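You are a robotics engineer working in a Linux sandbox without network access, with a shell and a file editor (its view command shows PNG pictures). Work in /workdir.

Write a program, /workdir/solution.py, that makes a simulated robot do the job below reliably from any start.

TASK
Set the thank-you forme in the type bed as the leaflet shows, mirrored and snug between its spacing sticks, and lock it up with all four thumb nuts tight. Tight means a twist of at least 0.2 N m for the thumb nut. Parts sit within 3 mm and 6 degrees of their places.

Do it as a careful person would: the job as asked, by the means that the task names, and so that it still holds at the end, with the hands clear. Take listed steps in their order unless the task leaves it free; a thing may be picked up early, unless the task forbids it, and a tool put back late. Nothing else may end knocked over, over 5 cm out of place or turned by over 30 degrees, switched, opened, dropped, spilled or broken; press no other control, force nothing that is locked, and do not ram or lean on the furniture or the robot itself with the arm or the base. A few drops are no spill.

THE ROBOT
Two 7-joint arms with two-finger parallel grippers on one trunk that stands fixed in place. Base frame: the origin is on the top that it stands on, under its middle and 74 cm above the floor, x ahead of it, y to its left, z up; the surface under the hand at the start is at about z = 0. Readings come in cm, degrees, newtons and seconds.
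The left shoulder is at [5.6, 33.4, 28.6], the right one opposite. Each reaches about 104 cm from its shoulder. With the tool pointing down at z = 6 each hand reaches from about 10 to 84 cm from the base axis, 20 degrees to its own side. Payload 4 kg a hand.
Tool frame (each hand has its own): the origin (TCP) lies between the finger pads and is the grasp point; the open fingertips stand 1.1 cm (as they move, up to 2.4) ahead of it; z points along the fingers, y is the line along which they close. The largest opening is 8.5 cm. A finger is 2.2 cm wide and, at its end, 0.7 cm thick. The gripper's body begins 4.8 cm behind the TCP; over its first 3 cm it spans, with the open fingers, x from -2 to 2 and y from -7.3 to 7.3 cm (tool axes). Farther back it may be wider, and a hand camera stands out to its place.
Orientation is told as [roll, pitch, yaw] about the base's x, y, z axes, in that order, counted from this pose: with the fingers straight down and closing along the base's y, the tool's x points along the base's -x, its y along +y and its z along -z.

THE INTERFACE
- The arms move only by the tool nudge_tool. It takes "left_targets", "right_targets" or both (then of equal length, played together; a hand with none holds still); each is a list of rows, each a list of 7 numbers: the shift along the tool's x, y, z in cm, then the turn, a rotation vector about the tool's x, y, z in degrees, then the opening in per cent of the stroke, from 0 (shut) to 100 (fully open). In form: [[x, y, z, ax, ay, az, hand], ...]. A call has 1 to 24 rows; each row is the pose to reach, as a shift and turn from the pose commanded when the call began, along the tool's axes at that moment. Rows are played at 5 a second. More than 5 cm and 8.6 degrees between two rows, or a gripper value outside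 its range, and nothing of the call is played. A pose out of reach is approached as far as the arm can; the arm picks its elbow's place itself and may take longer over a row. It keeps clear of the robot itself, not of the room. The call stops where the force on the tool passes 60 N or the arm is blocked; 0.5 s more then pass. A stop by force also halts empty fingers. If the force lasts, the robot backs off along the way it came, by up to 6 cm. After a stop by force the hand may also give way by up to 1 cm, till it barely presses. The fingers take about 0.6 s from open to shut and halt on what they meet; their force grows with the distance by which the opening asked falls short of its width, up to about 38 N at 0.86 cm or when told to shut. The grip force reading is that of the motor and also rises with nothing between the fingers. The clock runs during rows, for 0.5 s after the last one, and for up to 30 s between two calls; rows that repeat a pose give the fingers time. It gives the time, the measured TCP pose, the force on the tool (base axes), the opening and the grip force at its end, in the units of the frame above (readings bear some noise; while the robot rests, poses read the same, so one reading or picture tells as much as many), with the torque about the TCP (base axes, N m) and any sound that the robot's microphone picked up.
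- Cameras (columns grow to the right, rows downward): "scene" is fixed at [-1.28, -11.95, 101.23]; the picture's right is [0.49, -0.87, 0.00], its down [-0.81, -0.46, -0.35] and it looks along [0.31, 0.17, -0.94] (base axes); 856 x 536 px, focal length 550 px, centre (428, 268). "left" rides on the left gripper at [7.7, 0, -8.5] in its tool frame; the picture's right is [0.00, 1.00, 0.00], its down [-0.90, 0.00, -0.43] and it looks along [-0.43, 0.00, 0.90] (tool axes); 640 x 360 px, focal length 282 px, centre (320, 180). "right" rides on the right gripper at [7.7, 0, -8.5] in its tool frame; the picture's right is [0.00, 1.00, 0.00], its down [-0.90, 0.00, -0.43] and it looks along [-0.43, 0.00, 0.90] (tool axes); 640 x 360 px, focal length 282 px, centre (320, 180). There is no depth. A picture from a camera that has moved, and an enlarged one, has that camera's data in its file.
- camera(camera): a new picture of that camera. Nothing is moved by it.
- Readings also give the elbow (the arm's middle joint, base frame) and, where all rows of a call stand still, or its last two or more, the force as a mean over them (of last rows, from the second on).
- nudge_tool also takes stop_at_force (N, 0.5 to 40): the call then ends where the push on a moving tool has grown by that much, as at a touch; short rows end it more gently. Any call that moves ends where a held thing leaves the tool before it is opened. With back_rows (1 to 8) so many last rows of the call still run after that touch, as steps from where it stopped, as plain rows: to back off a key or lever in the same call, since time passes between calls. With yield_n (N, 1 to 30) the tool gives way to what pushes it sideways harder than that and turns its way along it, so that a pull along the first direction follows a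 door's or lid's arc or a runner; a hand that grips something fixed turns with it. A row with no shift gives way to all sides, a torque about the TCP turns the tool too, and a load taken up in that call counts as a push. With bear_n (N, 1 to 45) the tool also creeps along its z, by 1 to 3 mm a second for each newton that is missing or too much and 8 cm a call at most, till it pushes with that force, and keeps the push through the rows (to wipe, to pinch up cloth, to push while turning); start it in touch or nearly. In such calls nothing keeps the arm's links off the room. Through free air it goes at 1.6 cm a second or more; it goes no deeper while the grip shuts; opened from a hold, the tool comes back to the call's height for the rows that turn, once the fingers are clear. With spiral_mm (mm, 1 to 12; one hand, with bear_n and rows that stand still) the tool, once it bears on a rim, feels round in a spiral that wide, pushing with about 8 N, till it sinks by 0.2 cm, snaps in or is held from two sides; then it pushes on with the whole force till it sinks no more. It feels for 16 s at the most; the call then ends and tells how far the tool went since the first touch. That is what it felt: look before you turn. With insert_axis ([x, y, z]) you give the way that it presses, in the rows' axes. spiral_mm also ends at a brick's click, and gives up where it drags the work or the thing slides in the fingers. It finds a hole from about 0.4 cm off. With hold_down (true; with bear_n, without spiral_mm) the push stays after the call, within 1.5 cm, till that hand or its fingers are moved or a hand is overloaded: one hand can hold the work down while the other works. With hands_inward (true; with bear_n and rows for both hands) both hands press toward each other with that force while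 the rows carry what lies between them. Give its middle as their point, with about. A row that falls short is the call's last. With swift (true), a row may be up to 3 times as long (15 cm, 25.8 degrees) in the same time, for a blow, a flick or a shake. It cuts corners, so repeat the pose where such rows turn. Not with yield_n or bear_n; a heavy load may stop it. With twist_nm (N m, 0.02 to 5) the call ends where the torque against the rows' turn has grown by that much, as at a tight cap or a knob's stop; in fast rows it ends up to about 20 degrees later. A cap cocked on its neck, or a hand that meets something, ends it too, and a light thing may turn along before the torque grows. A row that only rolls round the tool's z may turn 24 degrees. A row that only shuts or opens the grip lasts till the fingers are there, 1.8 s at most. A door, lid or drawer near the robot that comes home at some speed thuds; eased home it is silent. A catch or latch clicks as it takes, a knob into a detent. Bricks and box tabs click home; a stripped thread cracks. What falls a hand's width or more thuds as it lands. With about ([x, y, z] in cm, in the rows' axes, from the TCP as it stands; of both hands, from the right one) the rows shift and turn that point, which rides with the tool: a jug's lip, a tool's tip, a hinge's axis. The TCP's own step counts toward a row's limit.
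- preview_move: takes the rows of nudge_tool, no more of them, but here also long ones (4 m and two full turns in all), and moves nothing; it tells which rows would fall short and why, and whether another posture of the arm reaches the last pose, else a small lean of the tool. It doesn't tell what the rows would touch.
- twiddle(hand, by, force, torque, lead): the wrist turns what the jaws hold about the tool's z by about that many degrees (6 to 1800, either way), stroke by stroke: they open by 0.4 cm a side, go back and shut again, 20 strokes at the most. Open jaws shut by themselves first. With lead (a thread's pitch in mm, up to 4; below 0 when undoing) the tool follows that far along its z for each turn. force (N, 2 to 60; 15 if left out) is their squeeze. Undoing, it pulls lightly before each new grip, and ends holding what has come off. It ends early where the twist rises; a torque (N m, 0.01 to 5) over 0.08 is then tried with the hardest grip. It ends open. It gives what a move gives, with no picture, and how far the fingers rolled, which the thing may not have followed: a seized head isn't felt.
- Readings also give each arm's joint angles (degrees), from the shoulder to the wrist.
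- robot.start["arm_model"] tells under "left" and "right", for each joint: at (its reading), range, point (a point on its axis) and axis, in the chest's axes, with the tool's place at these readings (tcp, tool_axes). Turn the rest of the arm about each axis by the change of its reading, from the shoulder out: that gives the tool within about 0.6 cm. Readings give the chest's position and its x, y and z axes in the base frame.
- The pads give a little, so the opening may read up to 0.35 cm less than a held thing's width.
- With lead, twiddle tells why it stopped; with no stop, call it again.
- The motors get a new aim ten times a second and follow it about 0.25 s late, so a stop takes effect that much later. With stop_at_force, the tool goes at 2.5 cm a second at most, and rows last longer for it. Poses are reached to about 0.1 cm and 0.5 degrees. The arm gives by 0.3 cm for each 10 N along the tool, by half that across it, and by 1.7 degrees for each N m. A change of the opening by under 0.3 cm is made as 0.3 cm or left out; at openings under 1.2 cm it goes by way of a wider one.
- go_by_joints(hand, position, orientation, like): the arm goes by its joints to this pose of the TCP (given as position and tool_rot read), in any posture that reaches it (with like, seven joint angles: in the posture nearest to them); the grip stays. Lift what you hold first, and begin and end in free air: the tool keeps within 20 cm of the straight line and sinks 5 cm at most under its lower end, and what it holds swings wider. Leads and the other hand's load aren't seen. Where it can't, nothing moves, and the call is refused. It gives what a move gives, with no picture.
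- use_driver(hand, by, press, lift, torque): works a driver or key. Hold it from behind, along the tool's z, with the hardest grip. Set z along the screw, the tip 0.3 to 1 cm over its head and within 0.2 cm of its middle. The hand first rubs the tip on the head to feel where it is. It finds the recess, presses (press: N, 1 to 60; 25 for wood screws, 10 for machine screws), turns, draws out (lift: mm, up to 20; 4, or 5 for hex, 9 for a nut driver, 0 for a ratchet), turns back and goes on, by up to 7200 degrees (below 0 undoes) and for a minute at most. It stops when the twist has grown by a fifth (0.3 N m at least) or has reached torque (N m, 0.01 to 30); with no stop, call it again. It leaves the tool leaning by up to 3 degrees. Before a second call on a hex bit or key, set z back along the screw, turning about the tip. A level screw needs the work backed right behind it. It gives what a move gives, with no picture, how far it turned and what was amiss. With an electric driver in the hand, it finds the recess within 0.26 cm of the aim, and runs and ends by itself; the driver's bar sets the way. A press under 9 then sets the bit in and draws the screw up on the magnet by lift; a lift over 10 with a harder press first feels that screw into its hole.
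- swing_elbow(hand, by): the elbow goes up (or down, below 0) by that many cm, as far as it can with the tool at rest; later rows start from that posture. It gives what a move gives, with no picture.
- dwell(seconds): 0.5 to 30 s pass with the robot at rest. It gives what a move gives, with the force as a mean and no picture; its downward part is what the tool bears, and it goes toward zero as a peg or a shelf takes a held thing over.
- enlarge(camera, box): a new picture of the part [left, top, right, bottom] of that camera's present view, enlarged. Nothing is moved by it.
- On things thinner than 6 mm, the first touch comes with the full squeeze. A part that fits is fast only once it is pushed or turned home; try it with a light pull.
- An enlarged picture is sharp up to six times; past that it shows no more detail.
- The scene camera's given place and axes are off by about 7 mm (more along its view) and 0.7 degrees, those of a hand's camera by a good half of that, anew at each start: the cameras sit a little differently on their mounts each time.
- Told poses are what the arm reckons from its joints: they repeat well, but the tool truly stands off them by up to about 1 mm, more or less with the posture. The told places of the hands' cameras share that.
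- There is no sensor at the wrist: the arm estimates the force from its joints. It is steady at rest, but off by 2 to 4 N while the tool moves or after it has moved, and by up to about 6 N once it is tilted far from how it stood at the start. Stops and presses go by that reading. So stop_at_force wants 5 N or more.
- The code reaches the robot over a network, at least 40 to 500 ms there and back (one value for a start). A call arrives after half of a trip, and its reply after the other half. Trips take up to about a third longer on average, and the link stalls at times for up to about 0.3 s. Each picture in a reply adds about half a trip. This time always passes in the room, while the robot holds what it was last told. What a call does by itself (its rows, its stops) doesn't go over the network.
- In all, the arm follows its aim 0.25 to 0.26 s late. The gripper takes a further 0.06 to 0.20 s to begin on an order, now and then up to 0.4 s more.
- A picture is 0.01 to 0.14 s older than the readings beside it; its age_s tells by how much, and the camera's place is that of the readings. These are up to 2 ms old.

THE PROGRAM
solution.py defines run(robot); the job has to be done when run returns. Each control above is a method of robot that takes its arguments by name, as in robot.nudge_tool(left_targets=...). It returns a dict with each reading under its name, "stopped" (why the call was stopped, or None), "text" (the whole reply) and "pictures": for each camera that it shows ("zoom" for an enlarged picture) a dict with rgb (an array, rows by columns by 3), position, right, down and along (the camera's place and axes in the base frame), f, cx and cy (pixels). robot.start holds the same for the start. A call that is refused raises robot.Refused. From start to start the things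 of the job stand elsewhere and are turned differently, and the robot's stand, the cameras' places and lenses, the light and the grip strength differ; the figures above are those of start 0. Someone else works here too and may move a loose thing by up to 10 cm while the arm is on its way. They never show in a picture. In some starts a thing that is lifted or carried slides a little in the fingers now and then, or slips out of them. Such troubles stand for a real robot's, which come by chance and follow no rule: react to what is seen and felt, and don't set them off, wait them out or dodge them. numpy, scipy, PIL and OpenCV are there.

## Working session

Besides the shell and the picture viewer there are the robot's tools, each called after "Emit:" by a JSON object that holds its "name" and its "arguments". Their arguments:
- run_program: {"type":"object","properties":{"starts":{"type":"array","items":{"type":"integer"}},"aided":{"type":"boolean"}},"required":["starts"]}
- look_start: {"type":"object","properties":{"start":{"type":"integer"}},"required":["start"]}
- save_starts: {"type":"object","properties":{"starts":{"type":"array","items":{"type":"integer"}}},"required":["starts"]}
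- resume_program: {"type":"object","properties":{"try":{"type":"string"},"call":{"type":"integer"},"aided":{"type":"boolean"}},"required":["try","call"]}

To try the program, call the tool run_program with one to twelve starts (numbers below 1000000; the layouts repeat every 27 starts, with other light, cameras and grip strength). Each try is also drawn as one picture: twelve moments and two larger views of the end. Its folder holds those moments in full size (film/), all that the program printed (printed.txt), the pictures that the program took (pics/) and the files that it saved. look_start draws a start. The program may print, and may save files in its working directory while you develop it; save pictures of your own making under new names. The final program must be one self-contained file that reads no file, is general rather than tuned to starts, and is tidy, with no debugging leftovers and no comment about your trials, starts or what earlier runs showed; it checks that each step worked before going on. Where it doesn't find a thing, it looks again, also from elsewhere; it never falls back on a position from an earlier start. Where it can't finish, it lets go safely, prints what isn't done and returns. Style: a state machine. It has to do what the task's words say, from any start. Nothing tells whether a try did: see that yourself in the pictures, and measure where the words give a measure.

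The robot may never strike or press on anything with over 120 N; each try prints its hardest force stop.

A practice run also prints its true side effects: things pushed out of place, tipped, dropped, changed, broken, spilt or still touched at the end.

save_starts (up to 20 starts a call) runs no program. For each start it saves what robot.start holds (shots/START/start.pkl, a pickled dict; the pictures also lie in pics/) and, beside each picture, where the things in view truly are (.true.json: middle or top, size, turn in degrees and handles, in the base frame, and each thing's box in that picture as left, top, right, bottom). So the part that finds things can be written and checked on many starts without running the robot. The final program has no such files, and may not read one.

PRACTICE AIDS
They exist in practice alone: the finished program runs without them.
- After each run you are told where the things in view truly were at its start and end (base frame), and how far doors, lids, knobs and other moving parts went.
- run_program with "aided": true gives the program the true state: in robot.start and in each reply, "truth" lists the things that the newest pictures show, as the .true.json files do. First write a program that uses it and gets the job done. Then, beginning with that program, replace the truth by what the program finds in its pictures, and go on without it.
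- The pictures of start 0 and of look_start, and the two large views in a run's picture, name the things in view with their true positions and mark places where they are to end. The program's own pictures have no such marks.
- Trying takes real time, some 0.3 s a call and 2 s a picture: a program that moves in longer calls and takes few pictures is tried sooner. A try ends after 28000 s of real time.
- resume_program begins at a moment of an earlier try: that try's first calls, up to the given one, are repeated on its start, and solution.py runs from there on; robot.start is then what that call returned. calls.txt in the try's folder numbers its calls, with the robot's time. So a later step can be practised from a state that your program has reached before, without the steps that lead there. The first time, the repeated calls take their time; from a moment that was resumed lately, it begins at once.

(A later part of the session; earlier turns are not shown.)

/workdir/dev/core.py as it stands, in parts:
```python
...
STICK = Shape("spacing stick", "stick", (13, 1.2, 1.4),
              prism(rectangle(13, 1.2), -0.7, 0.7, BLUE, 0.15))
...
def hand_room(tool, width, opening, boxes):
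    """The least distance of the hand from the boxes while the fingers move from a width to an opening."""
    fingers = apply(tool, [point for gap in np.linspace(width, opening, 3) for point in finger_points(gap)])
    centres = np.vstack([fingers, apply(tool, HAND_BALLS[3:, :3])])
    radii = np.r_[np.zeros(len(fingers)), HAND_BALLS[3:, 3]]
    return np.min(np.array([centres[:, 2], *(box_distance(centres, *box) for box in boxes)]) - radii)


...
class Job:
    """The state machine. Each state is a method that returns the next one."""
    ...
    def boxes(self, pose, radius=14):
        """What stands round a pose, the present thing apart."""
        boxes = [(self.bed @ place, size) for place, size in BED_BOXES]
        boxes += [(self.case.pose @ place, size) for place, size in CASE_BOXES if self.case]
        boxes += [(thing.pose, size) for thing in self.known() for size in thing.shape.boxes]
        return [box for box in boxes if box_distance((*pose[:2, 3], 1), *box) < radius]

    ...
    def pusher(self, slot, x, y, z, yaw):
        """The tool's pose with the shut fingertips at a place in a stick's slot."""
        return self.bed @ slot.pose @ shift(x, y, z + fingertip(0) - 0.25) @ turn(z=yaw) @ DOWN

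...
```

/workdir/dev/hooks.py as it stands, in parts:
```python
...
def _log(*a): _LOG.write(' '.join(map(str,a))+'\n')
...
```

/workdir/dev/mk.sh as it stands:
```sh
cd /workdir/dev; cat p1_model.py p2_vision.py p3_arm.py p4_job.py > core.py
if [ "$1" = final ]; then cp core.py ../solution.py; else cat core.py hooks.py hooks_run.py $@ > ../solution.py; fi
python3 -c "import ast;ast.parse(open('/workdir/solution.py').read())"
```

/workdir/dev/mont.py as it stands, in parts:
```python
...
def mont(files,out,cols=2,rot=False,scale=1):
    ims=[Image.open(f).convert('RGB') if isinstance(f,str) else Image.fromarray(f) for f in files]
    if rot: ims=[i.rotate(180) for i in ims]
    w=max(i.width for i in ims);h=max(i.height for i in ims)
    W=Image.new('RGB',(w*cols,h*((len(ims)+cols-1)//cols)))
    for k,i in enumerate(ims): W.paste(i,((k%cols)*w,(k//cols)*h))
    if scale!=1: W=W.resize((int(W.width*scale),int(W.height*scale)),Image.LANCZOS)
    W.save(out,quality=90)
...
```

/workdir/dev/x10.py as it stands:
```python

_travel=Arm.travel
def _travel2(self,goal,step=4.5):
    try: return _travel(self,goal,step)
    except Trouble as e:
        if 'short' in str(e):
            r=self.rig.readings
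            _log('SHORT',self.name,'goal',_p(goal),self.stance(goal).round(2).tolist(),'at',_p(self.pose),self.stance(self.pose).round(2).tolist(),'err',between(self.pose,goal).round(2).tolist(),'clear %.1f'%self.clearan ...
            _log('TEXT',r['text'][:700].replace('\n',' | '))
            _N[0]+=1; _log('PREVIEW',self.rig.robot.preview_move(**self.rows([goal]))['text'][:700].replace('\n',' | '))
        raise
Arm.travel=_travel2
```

View /workdir/v/last45.png

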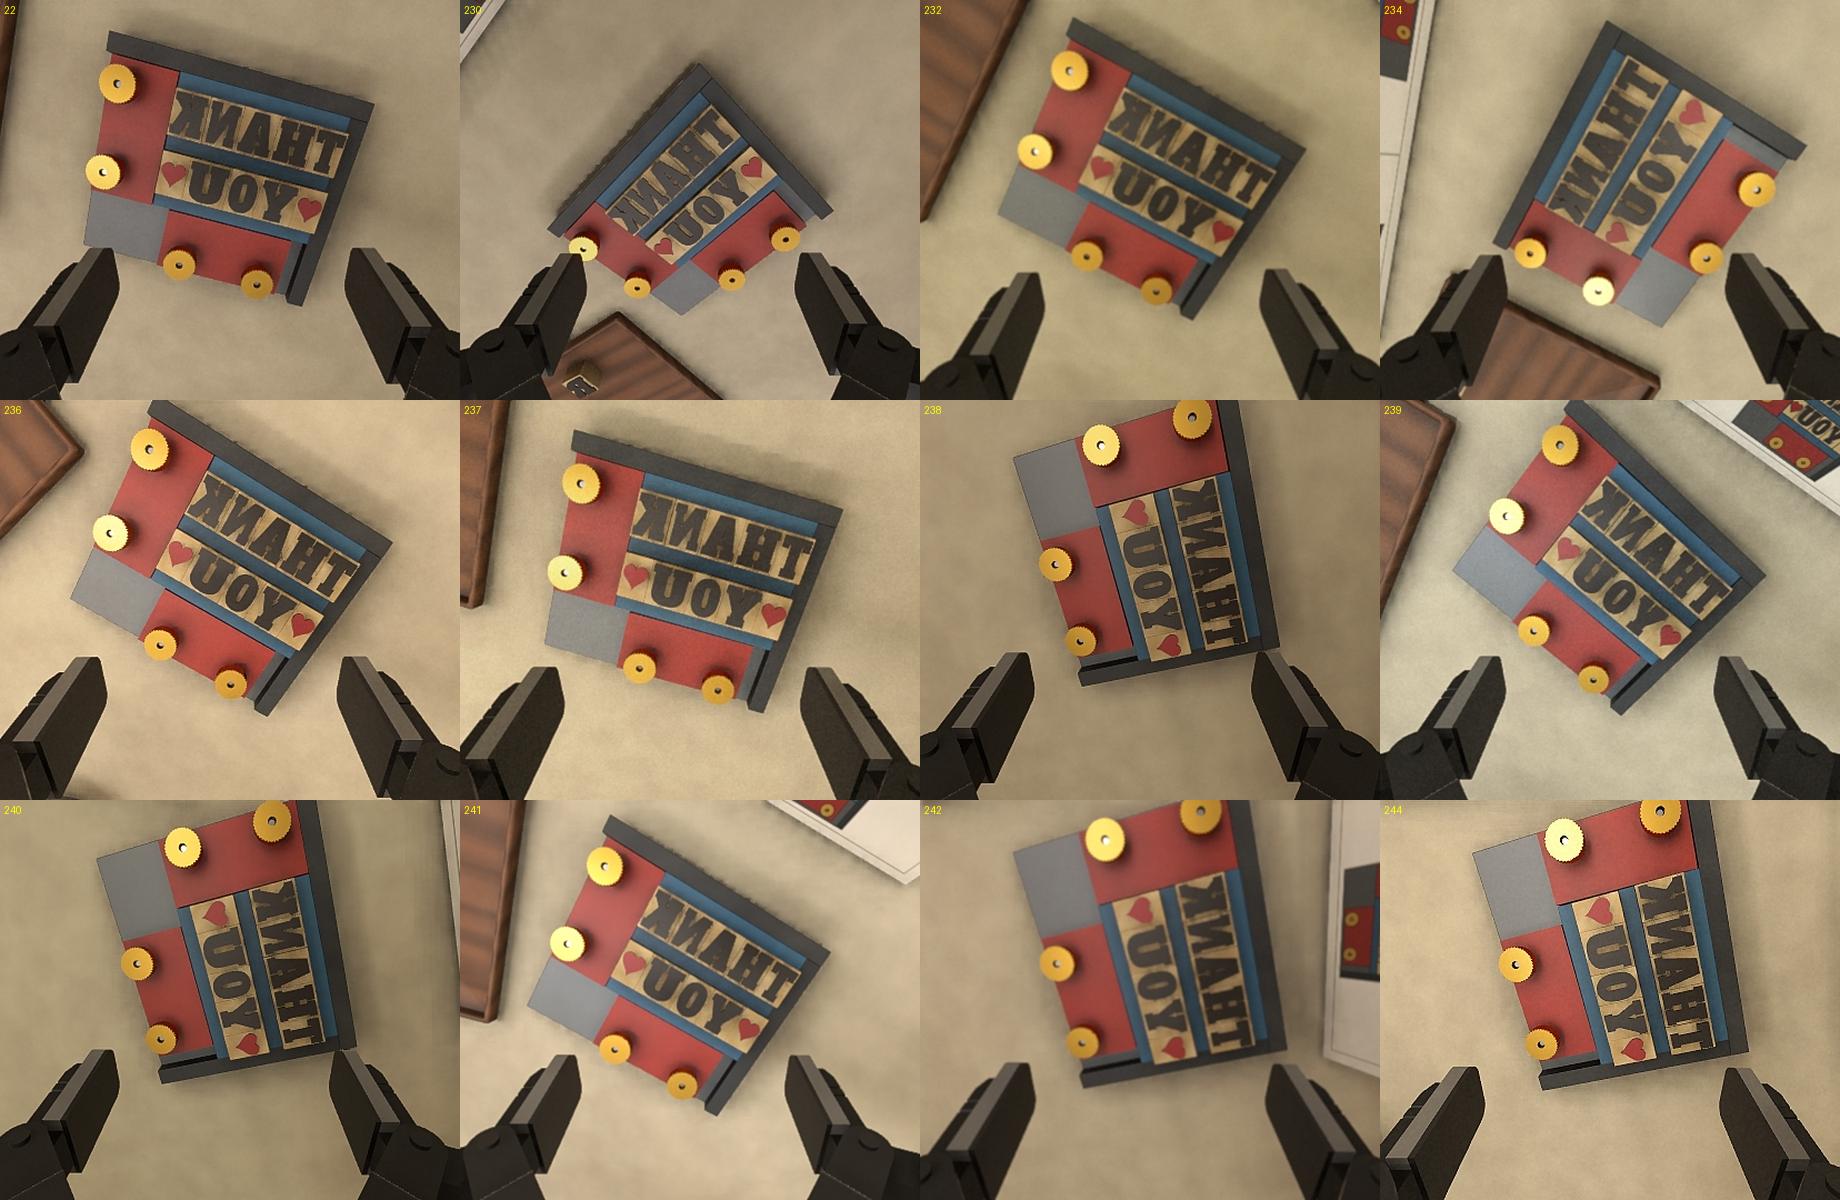

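Emit:
{"name": "run_program", "arguments": {"starts": [270,272,273,274,275,277,278,281,282,283,287,293]}}

```text
start 270: the program ran to its end; ended at 2022 s after 704 calls; force stops 0; side effects: none; picture: runs/051_start270/film.png
truly, at the start (base frame, cm): spacing stick middle [21.5, -13.6, 0.7], turned -115.0 degrees; letter t type middle [33.3, 30.8, 1.7], turned -89.0 degrees; letter h type middle [40.1, 42.9, 1.7], turned 91.0 degrees; letter a type middle [26.4, 24.7, 1.7], turned -86.0 degrees; letter n type middle [26.2, 36.7, 1.7], turned -89.0 degrees; letter k type middle [40.4, 24.9, 1.7], turned 89.0 degrees; heart ornament middle [33.1, 42.8, 1.7], turned -93.0 degrees; letter y type middle [40.2, 36.9, 1.7], turned -89.0 degrees; letter o type middle [26.3, 30.7, 1.7], turned -87.0 degrees; letter u type middle [33.4, 24.8, 1.7], turned 91.0 degrees; heart ornament middle [26.1, 42.7, 1.7], turned 95.0 degrees; spacing stick middle [39.3, -14.9, 0.7], turned -105.0 degrees; lock bar middle [50.0, -9.5, 0.7], turned 177.0 degrees; lock bar middle [50.8, -23.0, 0.7], turned 60.0 degrees; thumb nut middle [34.6, -30.6, 0.8], turned -46.0 degrees; thumb nut middle [41.6, -26.0, 0.8], turned -163.0 degrees
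truly, at the end (base frame, cm): spacing stick middle [36.8, 2.9, 1.7], turned -90.0 degrees; letter t type middle [43.7, -2.4, 2.2], turned -90.0 degrees; letter h type middle [43.7, 0.1, 2.2], turned -90.0 degrees; letter a type middle [43.7, 2.9, 2.2], turned -90.0 degrees; letter n type middle [43.7, 5.6, 2.2], turned -90.0 degrees; letter k type middle [43.7, 8.1, 2.2], turned -90.0 degrees; spacing stick middle [41.4, 2.9, 1.7], turned -90.0 degrees; heart ornament middle [39.1, -2.5, 2.2], turned -90.0 degrees; letter y type middle [39.1, 0.1, 2.2], turned -90.0 degrees; letter o type middle [39.1, 2.7, 2.2], turned -90.0 degrees; letter u type middle [39.1, 5.6, 2.2], turned -90.0 degrees; heart ornament middle [39.1, 8.3, 2.2], turned -90.0 degrees; spacing stick middle [46.0, 2.9, 1.7], turned -90.0 degrees; lock bar middle [41.4, 12.0, 1.7], turned 180.0 degrees; lock bar middle [33.6, 3.0, 1.7], turned -90.0 degrees; thumb nut middle [38.2, 13.2, 3.1], turned -37.0 degrees
The forme is set and locked up.

start 272: the program ran to its end; ended at 1763 s after 703 calls; force stops 0; side effects: none; picture: runs/051_start272/film.png
truly, at the start (base frame, cm): spacing stick middle [22.4, 24.1, 0.7], turned -103.0 degrees; letter t type middle [55.5, 46.0, 1.7], turned -114.0 degrees; letter h type middle [66.7, 54.2, 1.7], turned 66.0 degrees; letter a type middle [46.7, 43.4, 1.7], turned -111.0 degrees; letter n type middle [51.5, 54.4, 1.7], turned -114.0 degrees; letter k type middle [59.5, 37.7, 1.7], turned 64.0 degrees; spacing stick middle [15.1, 8.3, 0.7], turned -145.0 degrees; heart ornament middle [60.3, 57.0, 1.7], turned -118.0 degrees; letter y type middle [64.3, 48.7, 1.7], turned -114.0 degrees; letter o type middle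 [49.1, 48.9, 1.7], turned -112.0 degrees; letter u type middle [53.1, 40.6, 1.7], turned 66.0 degrees; heart ornament middle [53.9, 59.8, 1.7], turned 70.0 degrees; spacing stick middle [22.0, 8.4, 0.7], turned -137.0 degrees; lock bar middle [30.4, 4.9, 0.7], turned 121.0 degrees; lock bar middle [4.2, -9.5, 0.7], turned -131.0 degrees; thumb nut middle [12.7, -1.3, 0.8], turned -163.0 degrees
truly, at the end (base frame, cm): spacing stick middle [42.0, 18.7, 1.7], turned -135.0 degrees; letter t type middle [39.8, 13.3, 2.2], turned -135.0 degrees; letter h type middle [41.6, 15.1, 2.2], turned -135.0 degrees; letter a type middle [43.6, 17.0, 2.2], turned -135.0 degrees; letter n type middle [45.4, 18.9, 2.2], turned -135.0 degrees; letter k type middle [47.2, 20.7, 2.2], turned -135.0 degrees; spacing stick middle [38.7, 21.9, 1.7], turned -135.0 degrees; heart ornament middle [44.1, 24.1, 2.2], turned -135.0 degrees; letter y type middle [38.3, 18.3, 2.2], turned -135.0 degrees; letter o type middle [40.2, 20.2, 2.2], turned -135.0 degrees; letter u type middle [42.2, 22.2, 2.2], turned -135.0 degrees; heart ornament middle [36.5, 16.5, 2.2], turned -135.0 degrees; spacing stick middle [45.2, 15.5, 1.7], turned 45.0 degrees; lock bar middle [48.4, 25.2, 1.7], turned 135.0 degrees; lock bar middle [36.5, 24.3, 1.7], turned -135.0 degrees; thumb nut middle [37.8, 27.4, 3.1], turned -64.0 degrees
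The forme is set and locked up.

start 273: the program ran to its end; ended at 1207 s after 404 calls; force stops 0; side effects: none; picture: runs/051_start273/film.png
truly, at the start (base frame, cm): spacing stick middle [11.9, 19.3, 0.7], turned -136.0 degrees; letter t type middle [59.7, 49.7, 1.7], turned -161.0 degrees; letter h type middle [73.3, 46.9, 1.7], turned 19.0 degrees; letter a type middle [51.7, 54.4, 1.7], turned -158.0 degrees; letter n type middle [63.1, 58.3, 1.7], turned -161.0 degrees; letter k type middle [56.2, 41.2, 1.7], turned 17.0 degrees; spacing stick middle [15.7, 17.3, 0.7], turned -124.0 degrees; heart ornament middle [71.0, 53.6, 1.7], turned -165.0 degrees; letter y type middle [67.6, 45.0, 1.7], turned -161.0 degrees; letter o type middle [57.4, 56.3, 1.7], turned -159.0 degrees; letter u type middle [54.0, 47.8, 1.7], turned 19.0 degrees; heart ornament middle [68.8, 60.2, 1.7], turned 23.0 degrees; spacing stick middle [27.7, 13.3, 0.7], turned -117.0 degrees; lock bar middle [21.1, 39.7, 0.7], turned -24.0 degrees; lock bar middle [18.2, -10.4, 0.7], turned -17.0 degrees; thumb nut middle [5.4, 19.2, 0.8], turned -135.0 degrees
truly, at the end (base frame, cm): spacing stick middle [11.5, 19.5, 0.7], turned -132.0 degrees; letter t type middle [59.7, 49.7, 1.7], turned -161.0 degrees; letter h type middle [73.3, 46.9, 1.7], turned 19.0 degrees; letter a type middle [51.7, 54.4, 1.7], turned -158.0 degrees; letter n type middle [63.1, 58.3, 1.7], turned -161.0 degrees; letter k type middle [56.2, 41.2, 1.7], turned 17.0 degrees; spacing stick middle [17.9, 25.8, 0.7], turned -170.0 degrees; heart ornament middle [71.0, 53.6, 1.7], turned -165.0 degrees; letter y type middle [67.6, 45.0, 1.7], turned -161.0 degrees; letter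 o type middle [57.4, 56.3, 1.7], turned -159.0 degrees; letter u type middle [54.0, 47.8, 1.7], turned 19.0 degrees; heart ornament middle [68.8, 60.2, 1.7], turned 23.0 degrees; spacing stick middle [45.6, 22.9, 1.7], turned -135.0 degrees; lock bar middle [21.1, 39.7, 0.7], turned -24.0 degrees; lock bar middle [18.2, -10.4, 0.7], turned -17.0 degrees; thumb nut middle [5.4, 19.2, 0.8], turned -135.0 degrees
Not done: spacing stick 1, T in line 1, H in line 1, A in line 1, N in line 1, K in line 1, spacing stick 2, heart in line 2, Y in line 2, O in line 2, U in line 2, heart in line 2, spacing stick 3, side lock bar, foot lock bar, thumb nut 1, thumb nut 2, thumb nut 3, thumb nut 4.

start 274: the program ran to its end; ended at 2728 s after 897 calls; force stops 0; side effects: none; picture: runs/051_start274/film.png
truly, at the start (base frame, cm): spacing stick middle [19.2, -20.8, 0.7], turned -83.0 degrees; letter t type middle [28.6, 28.5, 1.7], turned -91.0 degrees; letter h type middle [35.9, 40.4, 1.7], turned 89.0 degrees; letter a type middle [21.5, 22.7, 1.7], turned -88.0 degrees; letter n type middle [21.8, 34.7, 1.7], turned -91.0 degrees; letter k type middle [35.5, 22.4, 1.7], turned 87.0 degrees; spacing stick middle [24.7, -23.1, 0.7], turned -81.0 degrees; heart ornament middle [28.9, 40.5, 1.7], turned -95.0 degrees; letter y type middle [35.8, 34.4, 1.7], turned -91.0 degrees; letter o type middle [21.6, 28.7, 1.7], turned -89.0 degrees; letter u type middle [28.5, 22.6, 1.7], turned 89.0 degrees; heart ornament middle [21.9, 40.7, 1.7], turned 93.0 degrees; spacing stick middle [32.7, -19.3, 0.7], turned 124.0 degrees; lock bar middle [9.0, -18.1, 0.7], turned -106.0 degrees; lock bar middle [54.9, -38.8, 0.7], turned 8.0 degrees; thumb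 nut middle [31.4, -41.4, 0.8], turned -98.0 degrees
truly, at the end (base frame, cm): spacing stick middle [31.8, -2.1, 1.7], turned -90.0 degrees; letter t type middle [38.7, -7.4, 2.2], turned -90.0 degrees; letter h type middle [38.7, -4.9, 2.2], turned -90.0 degrees; letter a type middle [38.7, -2.1, 2.2], turned -90.0 degrees; letter n type middle [38.7, 0.5, 2.2], turned -90.0 degrees; letter k type middle [38.7, 3.0, 2.2], turned -90.0 degrees; spacing stick middle [36.4, -2.1, 1.7], turned -90.0 degrees; heart ornament middle [34.1, -7.5, 2.2], turned -90.0 degrees; letter y type middle [34.1, -5.0, 2.2], turned -90.0 degrees; letter o type middle [34.1, -2.3, 2.2], turned -90.0 degrees; letter u type middle [34.1, 0.5, 2.2], turned -90.0 degrees; heart ornament middle [34.1, 3.2, 2.2], turned -90.0 degrees; spacing stick middle [41.0, -2.1, 1.7], turned 90.0 degrees; lock bar middle [36.3, 7.0, 1.7], turned -179.0 degrees; lock bar middle [28.6, -2.0, 1.7], turned -90.0 degrees; thumb nut middle [27.4, -5.3, 3.1], turned -52.0 degrees
carry: the part has slipped out of the fingers
The forme is set and locked up.

start 275: the program ran to its end; ended at 2251 s after 794 calls; force stops 0; side effects: none; picture: runs/051_start275/film.png
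truly, at the start (base frame, cm): spacing stick middle [21.5, 20.7, 0.7], turned -121.0 degrees; letter t type middle [58.7, 51.2, 1.7], turned -155.0 degrees; letter h type middle [72.5, 49.9, 1.7], turned 25.0 degrees; letter a type middle [50.3, 55.0, 1.7], turned -152.0 degrees; letter n type middle [61.2, 60.0, 1.7], turned -155.0 degrees; letter k type middle [56.2, 42.3, 1.7], turned 23.0 degrees; spacing stick middle [21.3, 14.2, 0.7], turned -135.0 degrees; heart ornament middle [69.5, 56.2, 1.7], turned -159.0 degrees; letter y type middle [67.0, 47.4, 1.7], turned -155.0 degrees; letter o type middle [55.7, 57.5, 1.7], turned -153.0 degrees; letter u type middle [53.2, 48.6, 1.7], turned 25.0 degrees; heart ornament middle [66.6, 62.6, 1.7], turned 29.0 degrees; spacing stick middle [26.8, 12.1, 0.7], turned -136.0 degrees; lock bar middle [29.2, 32.0, 0.7], turned -129.0 degrees; lock bar middle [19.0, -14.9, 0.7], turned 147.0 degrees; thumb nut middle [27.1, 5.4, 0.8], turned -124.0 degrees
truly, at the end (base frame, cm): spacing stick middle [45.5, 22.2, 1.7], turned -135.0 degrees; letter t type middle [43.4, 16.8, 2.2], turned -135.0 degrees; letter h type middle [45.2, 18.6, 2.2], turned -135.0 degrees; letter a type middle [47.1, 20.6, 2.2], turned -135.0 degrees; letter n type middle [49.0, 22.4, 2.2], turned -135.0 degrees; letter k type middle [50.8, 24.2, 2.2], turned -135.0 degrees; spacing stick middle [42.2, 25.5, 1.7], turned -135.0 degrees; heart ornament middle [40.0, 20.0, 2.2], turned -135.0 degrees; letter y type middle [41.8, 21.8, 2.2], turned -135.0 degrees; letter o type middle [43.7, 23.7, 2.2], turned -135.0 degrees; letter u type middle [45.7, 25.7, 2.2], turned -135.0 degrees; heart ornament middle [47.6, 27.6, 2.2], turned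 -135.0 degrees; spacing stick middle [48.8, 19.0, 1.7], turned -135.0 degrees; lock bar middle [51.9, 28.6, 1.7], turned 135.0 degrees; lock bar middle [40.0, 27.8, 1.7], turned -135.0 degrees; thumb nut middle [55.0, 27.3, 3.1], turned -127.0 degrees
carry: the part has slipped out of the fingers
carry: the part has slipped out of the fingers
carry: the part has slipped out of the fingers
The forme is set and locked up.

start 277: the program ran to its end; ended at 2065 s after 694 calls; force stops 0; side effects: none; picture: runs/051_start277/film.png
truly, at the start (base frame, cm): spacing stick middle [24.4, 26.4, 0.7], turned -127.0 degrees; letter t type middle [68.3, 43.7, 1.7], turned -127.0 degrees; letter h type middle [81.1, 49.1, 1.7], turned 53.0 degrees; letter a type middle [59.1, 43.1, 1.7], turned -124.0 degrees; letter n type middle [66.3, 52.7, 1.7], turned -127.0 degrees; letter k type middle [70.3, 34.7, 1.7], turned 51.0 degrees; spacing stick middle [24.9, 18.7, 0.7], turned -131.0 degrees; heart ornament middle [75.5, 53.3, 1.7], turned -131.0 degrees; letter y type middle [77.5, 44.3, 1.7], turned -127.0 degrees; letter o type middle [62.7, 47.9, 1.7], turned -125.0 degrees; letter u type middle [64.7, 38.9, 1.7], turned 53.0 degrees; heart ornament middle [70.0, 57.5, 1.7], turned 57.0 degrees; spacing stick middle [30.3, 14.4, 0.7], turned -131.0 degrees; lock bar middle [41.7, 12.4, 0.7], turned -70.0 degrees; lock bar middle [36.8, -2.7, 0.7], turned 34.0 degrees; thumb nut middle [17.2, 25.6, 0.8], turned -129.0 degrees
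truly, at the end (base frame, cm): spacing stick middle [49.0, 25.8, 1.7], turned -135.0 degrees; letter t type middle [46.9, 20.4, 2.2], turned -135.0 degrees; letter h type middle [48.7, 22.2, 2.2], turned -135.0 degrees; letter a type middle [50.6, 24.1, 2.2], turned -135.0 degrees; letter n type middle [52.5, 26.0, 2.2], turned -135.0 degrees; letter k type middle [54.3, 27.8, 2.2], turned -135.0 degrees; spacing stick middle [45.8, 29.0, 1.7], turned -135.0 degrees; heart ornament middle [51.2, 31.2, 2.2], turned -135.0 degrees; letter y type middle [45.4, 25.4, 2.2], turned -135.0 degrees; letter o type middle [47.3, 27.3, 2.2], turned -135.0 degrees; letter u type middle [49.3, 29.3, 2.2], turned -135.0 degrees; heart ornament middle [43.6, 23.6, 2.2], turned -135.0 degrees; spacing stick middle [52.3, 22.5, 1.7], turned -135.0 degrees; lock bar middle [43.5, 31.4, 1.7], turned -135.0 degrees; lock bar middle [55.4, 32.2, 1.7], turned 135.0 degrees; thumb nut middle [58.5, 30.8, 3.1], turned 27.0 degrees
The forme is set and locked up.

start 278: the program ran to its end; ended at 1987 s after 746 calls; force stops 0; side effects: none; picture: runs/051_start278/film.png
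truly, at the start (base frame, cm): spacing stick middle [12.7, -12.0, 0.7], turned -97.0 degrees; letter t type middle [35.4, 28.0, 1.7], turned -70.0 degrees; letter h type middle [37.9, 41.6, 1.7], turned 110.0 degrees; letter a type middle [30.8, 20.0, 1.7], turned -67.0 degrees; letter n type middle [26.8, 31.3, 1.7], turned -70.0 degrees; letter k type middle [44.0, 24.7, 1.7], turned 108.0 degrees; spacing stick middle [23.3, -19.4, 0.7], turned -83.0 degrees; heart ornament middle [31.3, 39.3, 1.7], turned -74.0 degrees; letter y type middle [39.9, 36.0, 1.7], turned -70.0 degrees; letter o type middle [28.8, 25.6, 1.7], turned -68.0 degrees; letter u type middle [37.4, 22.3, 1.7], turned 110.0 degrees; heart ornament middle [24.7, 36.9, 1.7], turned 114.0 degrees; spacing stick middle [28.1, -25.3, 0.7], turned -80.0 degrees; lock bar middle [37.9, -18.8, 0.7], turned -131.0 degrees; lock bar middle [0.0, -15.4, 0.7], turned 119.0 degrees; thumb nut middle [22.3, -36.3, 0.8], turned -52.0 degrees
truly, at the end (base frame, cm): spacing stick middle [31.8, -2.0, 1.7], turned -90.0 degrees; letter t type middle [38.7, -7.4, 2.2], turned -90.0 degrees; letter h type middle [38.7, -4.8, 2.2], turned -90.0 degrees; letter a type middle [38.7, -2.0, 2.2], turned -90.0 degrees; letter n type middle [38.7, 0.6, 2.2], turned -90.0 degrees; letter k type middle [38.7, 3.1, 2.2], turned -90.0 degrees; spacing stick middle [41.0, -2.1, 1.7], turned -90.0 degrees; heart ornament middle [34.0, 3.3, 2.2], turned -90.0 degrees; letter y type middle [34.1, -5.0, 2.2], turned -90.0 degrees; letter o type middle [34.1, -2.3, 2.2], turned -90.0 degrees; letter u type middle [34.1, 0.6, 2.2], turned -90.0 degrees; heart ornament middle [34.1, -7.5, 2.2], turned -90.0 degrees;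 spacing stick middle [36.4, -2.1, 1.7], turned -90.0 degrees; lock bar middle [36.4, 7.1, 1.7], turned -180.0 degrees; lock bar middle [28.6, -2.0, 1.7], turned -90.0 degrees; thumb nut middle [27.4, 1.1, 3.1], turned -57.0 degrees
The forme is set and locked up.

start 281: the program ran to its end; ended at 1751 s after 654 calls; force stops 0; side effects: none; picture: runs/051_start281/film.png
truly, at the start (base frame, cm): spacing stick middle [16.6, 18.1, 0.7], turned -175.0 degrees; letter t type middle [51.9, 42.9, 1.7], turned -154.0 degrees; letter h type middle [65.7, 42.0, 1.7], turned 26.0 degrees; letter a type middle [43.4, 46.5, 1.7], turned -151.0 degrees; letter n type middle [54.1, 51.9, 1.7], turned -154.0 degrees; letter k type middle [49.6, 34.0, 1.7], turned 24.0 degrees; spacing stick middle [17.2, 5.9, 0.7], turned -153.0 degrees; heart ornament middle [62.6, 48.3, 1.7], turned -158.0 degrees; letter y type middle [60.3, 39.3, 1.7], turned -154.0 degrees; letter o type middle [48.7, 49.2, 1.7], turned -152.0 degrees; letter u type middle [46.5, 40.3, 1.7], turned 26.0 degrees; heart ornament middle [59.5, 54.6, 1.7], turned 30.0 degrees; spacing stick middle [23.9, 3.2, 0.7], turned -126.0 degrees; lock bar middle [29.8, -2.8, 0.7], turned -156.0 degrees; lock bar middle [6.2, -18.2, 0.7], turned 137.0 degrees; thumb nut middle [7.7, -8.4, 0.8], turned 144.0 degrees
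truly, at the end (base frame, cm): spacing stick middle [38.7, 14.9, 1.7], turned -135.0 degrees; letter t type middle [39.8, 6.2, 2.2], turned -135.0 degrees; letter h type middle [41.6, 8.0, 2.2], turned -135.0 degrees; letter a type middle [43.6, 10.0, 2.2], turned -135.0 degrees; letter n type middle [45.4, 11.8, 2.2], turned -135.0 degrees; letter k type middle [47.2, 13.6, 2.2], turned -135.0 degrees; spacing stick middle [42.0, 11.6, 1.7], turned -135.0 degrees; heart ornament middle [36.5, 9.4, 2.2], turned -135.0 degrees; letter y type middle [38.3, 11.2, 2.2], turned -135.0 degrees; letter o type middle [40.2, 13.1, 2.2], turned -135.0 degrees; letter u type middle [42.2, 15.1, 2.2], turned -135.0 degrees; heart ornament middle [44.1, 17.0, 2.2], turned -135.0 degrees; spacing stick middle [45.2, 8.4, 1.7], turned -135.0 degrees; lock bar middle [48.3, 18.1, 1.7], turned 135.0 degrees; lock bar middle [36.4, 17.3, 1.7], turned -135.0 degrees; thumb nut middle [37.8, 20.3, 3.1], turned 86.0 degrees
The forme is set and locked up.

start 282: the program ran to its end; ended at 1768 s after 698 calls; force stops 0; side effects: none; picture: runs/051_start282/film.png
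truly, at the start (base frame, cm): letter t type middle [57.3, 43.8, 1.7], turned -156.0 degrees; letter h type middle [71.1, 42.2, 1.7], turned 24.0 degrees; letter a type middle [49.0, 47.7, 1.7], turned -153.0 degrees; letter n type middle [59.9, 52.6, 1.7], turned -156.0 degrees; letter k type middle [54.6, 34.9, 1.7], turned 22.0 degrees; spacing stick middle [22.7, 13.2, 0.7], turned -118.0 degrees; heart ornament middle [68.2, 48.6, 1.7], turned -160.0 degrees; letter y type middle [65.6, 39.8, 1.7], turned -156.0 degrees; letter o type middle [54.4, 50.2, 1.7], turned -154.0 degrees; letter u type middle [51.8, 41.3, 1.7], turned 24.0 degrees; heart ornament middle [65.4, 55.0, 1.7], turned 28.0 degrees; spacing stick middle [25.4, 3.0, 0.7], turned -131.0 degrees; lock bar middle [36.3, -1.8, 0.7], turned -20.0 degrees; lock bar middle [8.0, -10.3, 0.7], turned -116.0 degrees; thumb nut middle [6.8, 13.1, 0.8], turned -169.0 degrees; thumb nut middle [25.5, -2.8, 0.8], turned -135.0 degrees
truly, at the end (base frame, cm): spacing stick middle [42.2, 18.4, 1.7], turned 45.0 degrees; letter t type middle [43.4, 9.8, 2.2], turned -135.0 degrees; letter h type middle [45.2, 11.6, 2.2], turned -135.0 degrees; letter a type middle [47.1, 13.5, 2.2], turned -135.0 degrees; letter n type middle [48.9, 15.4, 2.2], turned -135.0 degrees; letter k type middle [50.7, 17.2, 2.2], turned -135.0 degrees; spacing stick middle [45.5, 15.2, 1.7], turned -135.0 degrees; heart ornament middle [40.0, 13.0, 2.2], turned -135.0 degrees; letter y type middle [41.8, 14.8, 2.2], turned -135.0 degrees; letter o type middle [43.7, 16.7, 2.2], turned -135.0 degrees; letter u type middle [45.7, 18.7, 2.2], turned -135.0 degrees; heart ornament middle [47.6, 20.6, 2.2], turned -135.0 degrees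; spacing stick middle [48.8, 11.9, 1.7], turned 45.0 degrees; lock bar middle [51.9, 21.7, 1.7], turned 135.0 degrees; lock bar middle [39.9, 20.7, 1.7], turned -135.0 degrees; thumb nut middle [41.4, 23.8, 3.1], turned -159.0 degrees
The forme is set and locked up.

start 283: the program ran to its end; ended at 1999 s after 670 calls; force stops 0; side effects: none; picture: runs/051_start283/film.png
truly, at the start (base frame, cm): spacing stick middle [17.0, -26.7, 0.7], turned -110.0 degrees; letter t type middle [28.9, 23.5, 1.7], turned -89.0 degrees; letter h type middle [35.6, 35.6, 1.7], turned 91.0 degrees; letter a type middle [22.1, 17.3, 1.7], turned -86.0 degrees; letter n type middle [21.8, 29.3, 1.7], turned -89.0 degrees; letter k type middle [36.0, 17.6, 1.7], turned 89.0 degrees; spacing stick middle [25.3, -20.9, 0.7], turned -86.0 degrees; heart ornament middle [28.6, 35.5, 1.7], turned -93.0 degrees; letter y type middle [35.8, 29.6, 1.7], turned -89.0 degrees; letter o type middle [21.9, 23.3, 1.7], turned -87.0 degrees; letter u type middle [29.0, 17.5, 1.7], turned 91.0 degrees; heart ornament middle [21.6, 35.3, 1.7], turned 95.0 degrees; spacing stick middle [31.3, -19.2, 0.7], turned -73.0 degrees; lock bar middle [39.7, -18.8, 0.7], turned -106.0 degrees; lock bar middle [16.5, -7.7, 0.7], turned -123.0 degrees; thumb nut middle [17.6, -38.8, 0.8], turned -58.0 degrees
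truly, at the end (base frame, cm): spacing stick middle [31.8, -2.1, 1.7], turned -90.0 degrees; letter t type middle [38.7, -7.4, 2.2], turned -90.0 degrees; letter h type middle [38.7, -4.8, 2.2], turned -90.0 degrees; letter a type middle [38.7, -2.1, 2.2], turned -90.0 degrees; letter n type middle [38.8, 0.5, 2.2], turned -90.0 degrees; letter k type middle [38.8, 3.1, 2.2], turned -90.0 degrees; spacing stick middle [36.4, -2.1, 1.7], turned -90.0 degrees; heart ornament middle [34.1, -7.5, 2.2], turned -90.0 degrees; letter y type middle [34.1, -5.0, 2.2], turned -90.0 degrees; letter o type middle [34.1, -2.3, 2.2], turned -90.0 degrees; letter u type middle [34.2, 0.5, 2.2], turned -90.0 degrees; heart ornament middle [34.2, 3.2, 2.2], turned -90.0 degrees; spacing stick middle [41.0, -2.1, 1.7], turned -90.0 degrees; lock bar middle [28.6, -2.0, 1.7], turned -90.0 degrees; lock bar middle [36.4, 7.0, 1.7], turned 180.0 degrees; thumb nut middle [39.6, 8.2, 3.1], turned -25.0 degrees
The forme is set and locked up.

start 287: the program ran to its end; ended at 1958 s after 722 calls; force stops 0; side effects: none; picture: runs/051_start287/film.png
truly, at the start (base frame, cm): spacing stick middle [18.2, -18.2, 0.7], turned -126.0 degrees; letter t type middle [36.9, 29.8, 1.7], turned -94.0 degrees; letter h type middle [44.8, 41.2, 1.7], turned 86.0 degrees; letter a type middle [29.4, 24.3, 1.7], turned -91.0 degrees; letter n type middle [30.4, 36.3, 1.7], turned -94.0 degrees; letter k type middle [43.4, 23.2, 1.7], turned 84.0 degrees; spacing stick middle [25.2, -27.2, 0.7], turned -94.0 degrees; heart ornament middle [37.8, 41.7, 1.7], turned -98.0 degrees; letter y type middle [44.3, 35.2, 1.7], turned -94.0 degrees; letter o type middle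 [29.9, 30.3, 1.7], turned -92.0 degrees; letter u type middle [36.4, 23.8, 1.7], turned 86.0 degrees; heart ornament middle [30.8, 42.3, 1.7], turned 90.0 degrees; spacing stick middle [30.6, -21.1, 0.7], turned -73.0 degrees; lock bar middle [40.6, -19.0, 0.7], turned -131.0 degrees; lock bar middle [54.0, -33.9, 0.7], turned -11.0 degrees; thumb nut middle [14.6, -34.8, 0.8], turned -59.0 degrees
truly, at the end (base frame, cm): spacing stick middle [36.4, -2.1, 1.7], turned -90.0 degrees; letter t type middle [38.7, -7.4, 2.2], turned -90.0 degrees; letter h type middle [38.7, -4.9, 2.2], turned -90.0 degrees; letter a type middle [38.7, -2.1, 2.2], turned -90.0 degrees; letter n type middle [38.7, 0.5, 2.2], turned -90.0 degrees; letter k type middle [38.7, 3.1, 2.2], turned -90.0 degrees; spacing stick middle [31.8, -2.1, 1.7], turned -90.0 degrees; heart ornament middle [34.1, -7.5, 2.2], turned -90.0 degrees; letter y type middle [34.1, -4.9, 2.2], turned -90.0 degrees; letter o type middle [34.1, -2.3, 2.2], turned -90.0 degrees; letter u type middle [34.1, 0.6, 2.2], turned -90.0 degrees; heart ornament middle [34.1, 3.3, 2.2], turned -90.0 degrees; spacing stick middle [41.0, -2.0, 1.7], turned -90.0 degrees; lock bar middle [36.3, 7.0, 1.7], turned 180.0 degrees; lock bar middle [28.6, -2.1, 1.7], turned -90.0 degrees; thumb nut middle [33.2, 8.2, 3.1], turned 27.0 degrees
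put_down: the part has slipped out of the fingers
recover: the part has slipped out of the fingers
The forme is set and locked up.

start 293: the program ran to its end; ended at 2415 s after 750 calls; force stops 0; side effects: none; picture: runs/051_start293/film.png
truly, at the start (base frame, cm): spacing stick middle [21.7, -16.2, 0.7], turned -62.0 degrees; letter t type middle [33.6, 30.6, 1.7], turned -89.0 degrees; letter h type middle [40.5, 42.7, 1.7], turned 91.0 degrees; letter a type middle [26.7, 24.5, 1.7], turned -86.0 degrees; letter n type middle [26.6, 36.5, 1.7], turned -89.0 degrees; letter k type middle [40.7, 24.7, 1.7], turned 89.0 degrees; spacing stick middle [28.2, -14.5, 0.7], turned -83.0 degrees; heart ornament middle [33.5, 42.6, 1.7], turned -93.0 degrees; letter y type middle [40.6, 36.7, 1.7], turned -89.0 degrees; letter o type middle [26.6, 30.5, 1.7], turned -87.0 degrees; letter u type middle [33.7, 24.6, 1.7], turned 91.0 degrees; heart ornament middle [26.5, 42.5, 1.7], turned 95.0 degrees; spacing stick middle [36.4, -22.6, 0.7], turned -90.0 degrees; lock bar middle [45.3, -20.5, 0.7], turned 69.0 degrees; lock bar middle [25.5, -39.0, 0.7], turned -159.0 degrees; thumb nut middle [22.8, -31.1, 0.8], turned -66.0 degrees
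truly, at the end (base frame, cm): spacing stick middle [36.8, 2.9, 1.7], turned -90.0 degrees; letter t type middle [43.8, -2.4, 2.2], turned -90.0 degrees; letter h type middle [43.8, 0.1, 2.2], turned -90.0 degrees; letter a type middle [43.8, 2.9, 2.2], turned -90.0 degrees; letter n type middle [43.8, 5.5, 2.2], turned -90.0 degrees; letter k type middle [43.8, 8.1, 2.2], turned -90.0 degrees; spacing stick middle [46.1, 2.9, 1.7], turned -90.0 degrees; heart ornament middle [39.2, -2.5, 2.2], turned -90.0 degrees; letter y type middle [39.2, 0.1, 2.2], turned -90.0 degrees; letter o type middle [39.2, 2.7, 2.2], turned -90.0 degrees; letter u type middle [39.2, 5.6, 2.2], turned -90.0 degrees; heart ornament middle [39.2, 8.3, 2.2], turned -90.0 degrees; spacing stick middle [41.5, 2.9, 1.7], turned -90.0 degrees; lock bar middle [41.4, 12.1, 1.7], turned 180.0 degrees; lock bar middle [33.6, 3.0, 1.7], turned -90.0 degrees; thumb nut middle [32.4, 6.1, 3.1], turned -118.0 degrees
The forme is set and locked up.
```

View /workdir/runs/051_start273/film.png

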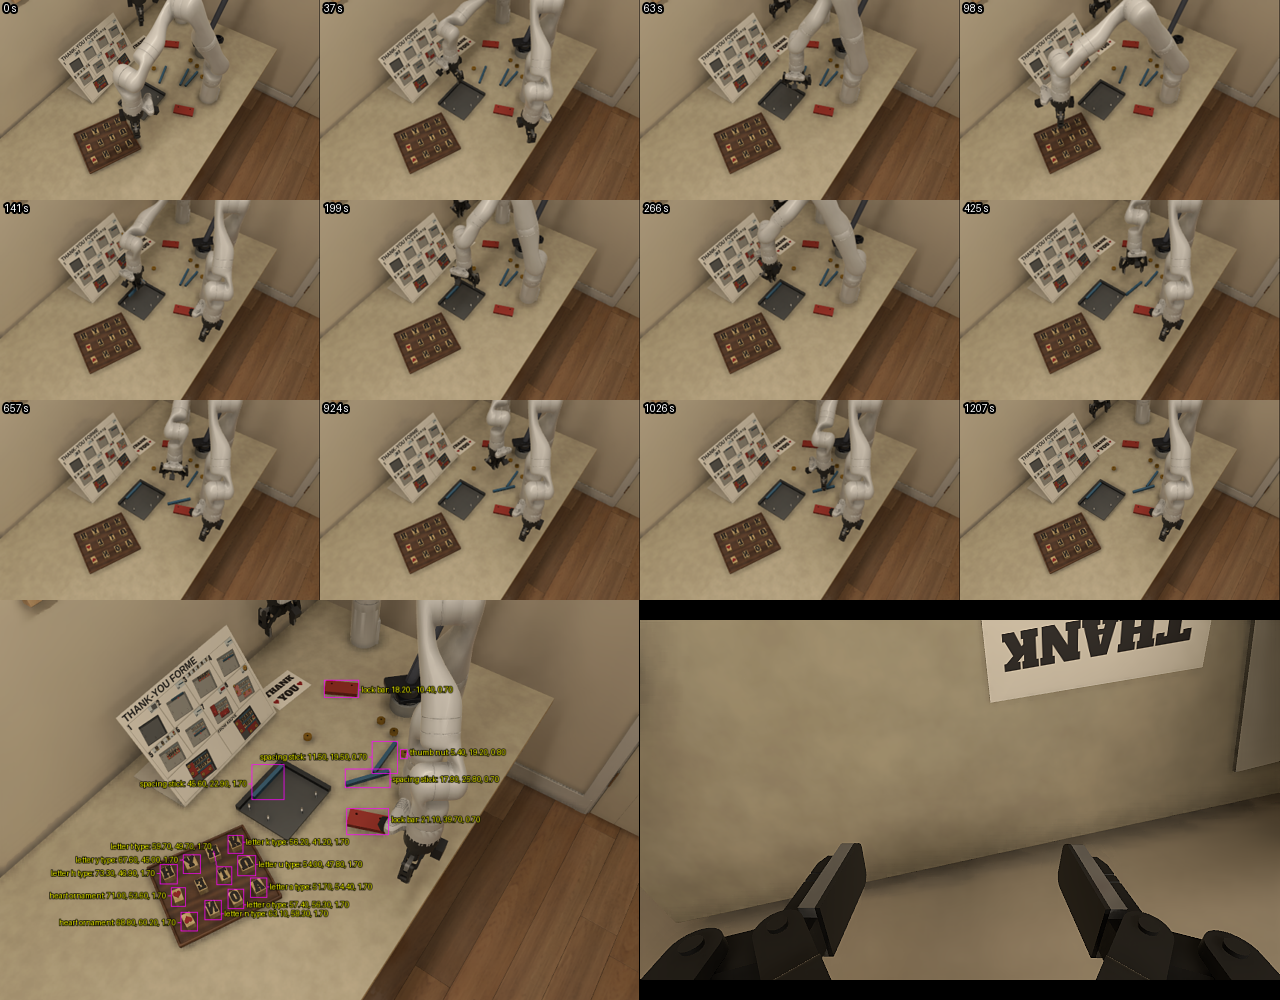

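```bash
cd /workdir/runs/051_start273; awk '{printf "%s%s ", $1,substr($4,1,1)}' calls.txt | cut -c1-1000; cat /workdir/dev/mont.py
```

```text
1c 2c 3n 4c 5c 6g 7n 8n 9c 10n 11n 12n 13n 14e 15n 16e 17n 18e 19n 20e 21n 22s 23e 24n 25e 26n 27n 28n 29n 30e 31n 32e 33n 34e 35n 36s 37e 38n 39e 40n 41s 42e 43n 44n 45e 46n 47e 48e 49e 50e 51e 52e 53e 54e 55e 56e 57e 58e 59e 60e 61e 62e 63e 64e 65e 66n 67e 68n 69n 70e 71n 72e 73n 74e 75n 76e 77n 78n 79e 80n 81n 82n 83n 84e 85e 86n 87n 88n 89n 90n 91n 92n 93e 94e 95n 96n 97n 98n 99n 100n 101n 102e 103e 104n 105e 106e 107n 108e 109n 110e 111n 112e 113n 114e 115n 116n 117e 118n 119e 120n 121e 122n 123n 124e 125n 126e 127n 128e 129n 130e 131n 132n 133e 134n 135e 136n 137e 138n 139n 140e 141n 142e 143n 144e 145n 146e 147n 148n 149e 150n 151n 152n 153n 154e 155n 156n 157n 158n 159n 160n 161n 162e 163n 164e 165n 166s 167e 168n 169n 170s 171e 172n 173n 174e 175n 176n 177n 178n 179n 180n 181n 182e 183n 184e 185n 186s 187e 188n 189n 190e 191n 192n 193s 194n 195e 196n 197n 198n 199n 200n 201n 202n 203e 204n 205e 206n 207s 208e 209n 210e 211n 212n 213e 214n 215n 216n 217n 218n 219n 220n 221s 222
import sys
from PIL import Image
def mont(files,out,cols=2,rot=False,scale=1):
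    ims=[Image.open(f).convert('RGB') if isinstance(f,str) else Image.fromarray(f) for f in files]
    if rot: ims=[i.rotate(180) for i in ims]
    w=max(i.width for i in ims);h=max(i.height for i in ims)
    W=Image.new('RGB',(w*cols,h*((len(ims)+cols-1)//cols)))
    for k,i in enumerate(ims): W.paste(i,((k%cols)*w,(k//cols)*h))
    if scale!=1: W=W.resize((int(W.width*scale),int(W.height*scale)),Image.LANCZOS)
    W.save(out,quality=90)
if __name__=='__main__':
    mont(sys.argv[4:],sys.argv[1],int(sys.argv[2]),scale=float(sys.argv[3]))
```

```bash
cd /workdir/dev; cat > pm.py <<'EOF'
import sys,glob,os,json
import numpy as np
from PIL import Image
def load(f):
    p=json.load(open(f.replace('.png','.json'))); p['rgb']=np.array(Image.open(f).convert('RGB')); return p
def picmap(d):
    L=[l.split() for l in open(d+'/calls.txt') if l[0].isdigit()]
    en=[int(l[0]) for l in L if l[3]=='enlarge']
    return dict(zip(en,sorted(glob.glob(d+'/pics/*_zoom.png'),key=lambda f:int(os.path.basename(f).split('_')[0]))))
if __name__=='__main__':
    from mont import mont
    m=picmap(glob.glob('/workdir/runs/'+sys.argv[1])[0]); mont([m[int(k)] for k in sys.argv[2:]],'/workdir/v/pm.png',3)
EOF
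python3 pm.py 051_start273 93 94 102 103 105 106
```

```text
(no output)
```

View /workdir/v/pm.png

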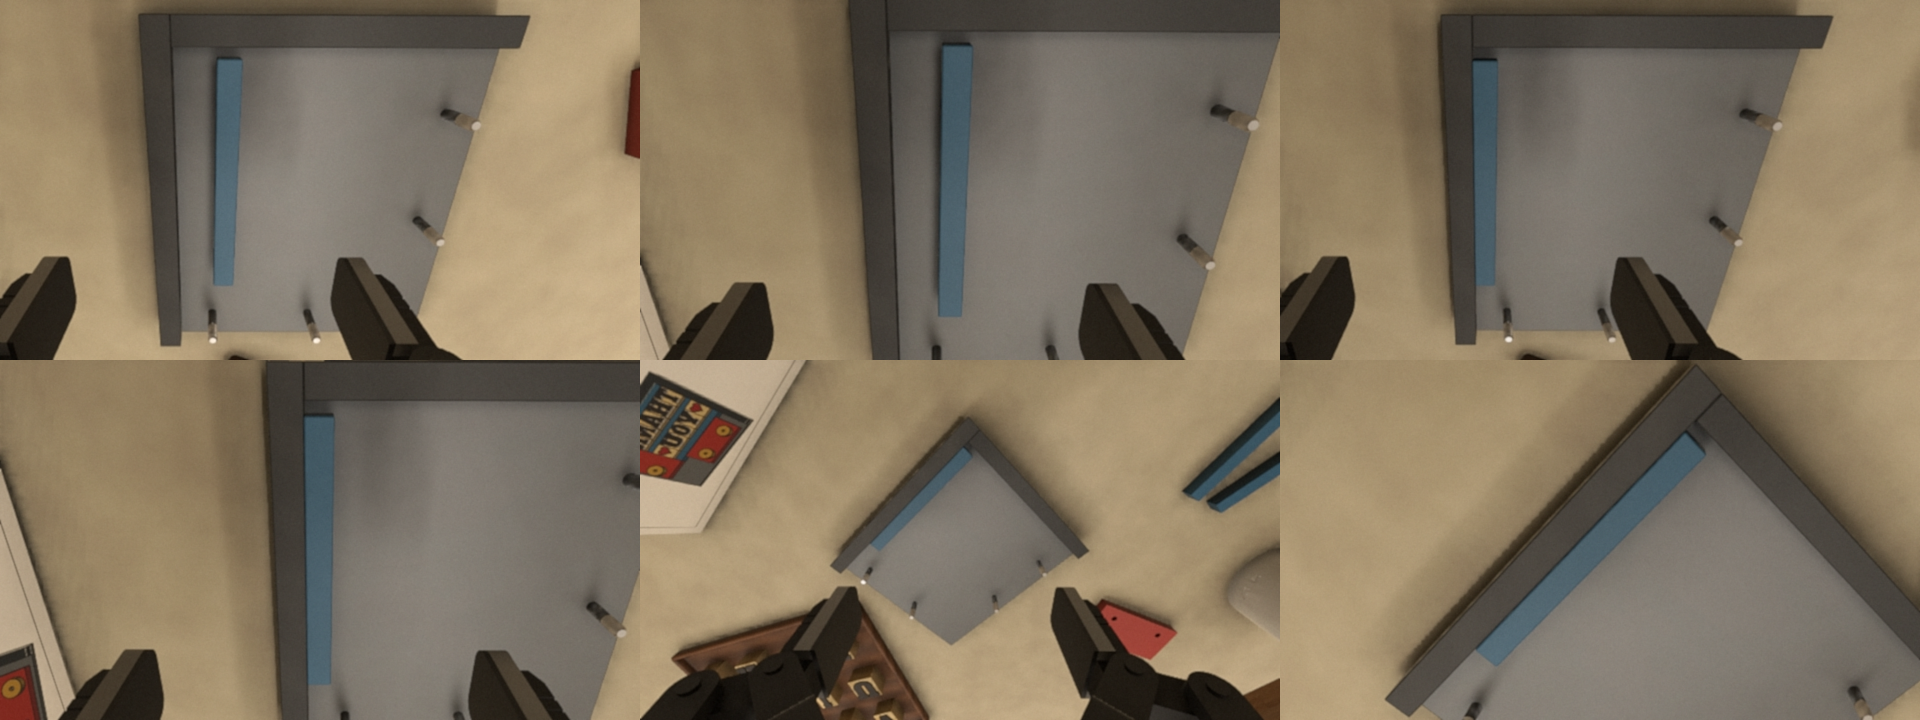

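```bash
cd /workdir/dev; cat > x14.py <<'EOF'

_ph=Job.push_home
def _ph2(self,slot,offset,yaw):
    end,side=STICK.size[:2]/2+1.12; x,y=np.maximum(offset,0)+0.55; s=self.pusher(slot,end+x,0.7,0,yaw)
    _log('PUSH',np.round(offset,2),'room %.2f'%hand_room(s,0,0,self.boxes(s)))
    return _ph(self,slot,offset,yaw)
Job.push_home=_ph2
_ns=Job.next_step
Job.next_step=lambda self: self.finish if _N[0]>260 or self.slots[1].filled else _ns(self)
EOF
sh mk.sh x10.py x14.py
```

```text
(no output)
```

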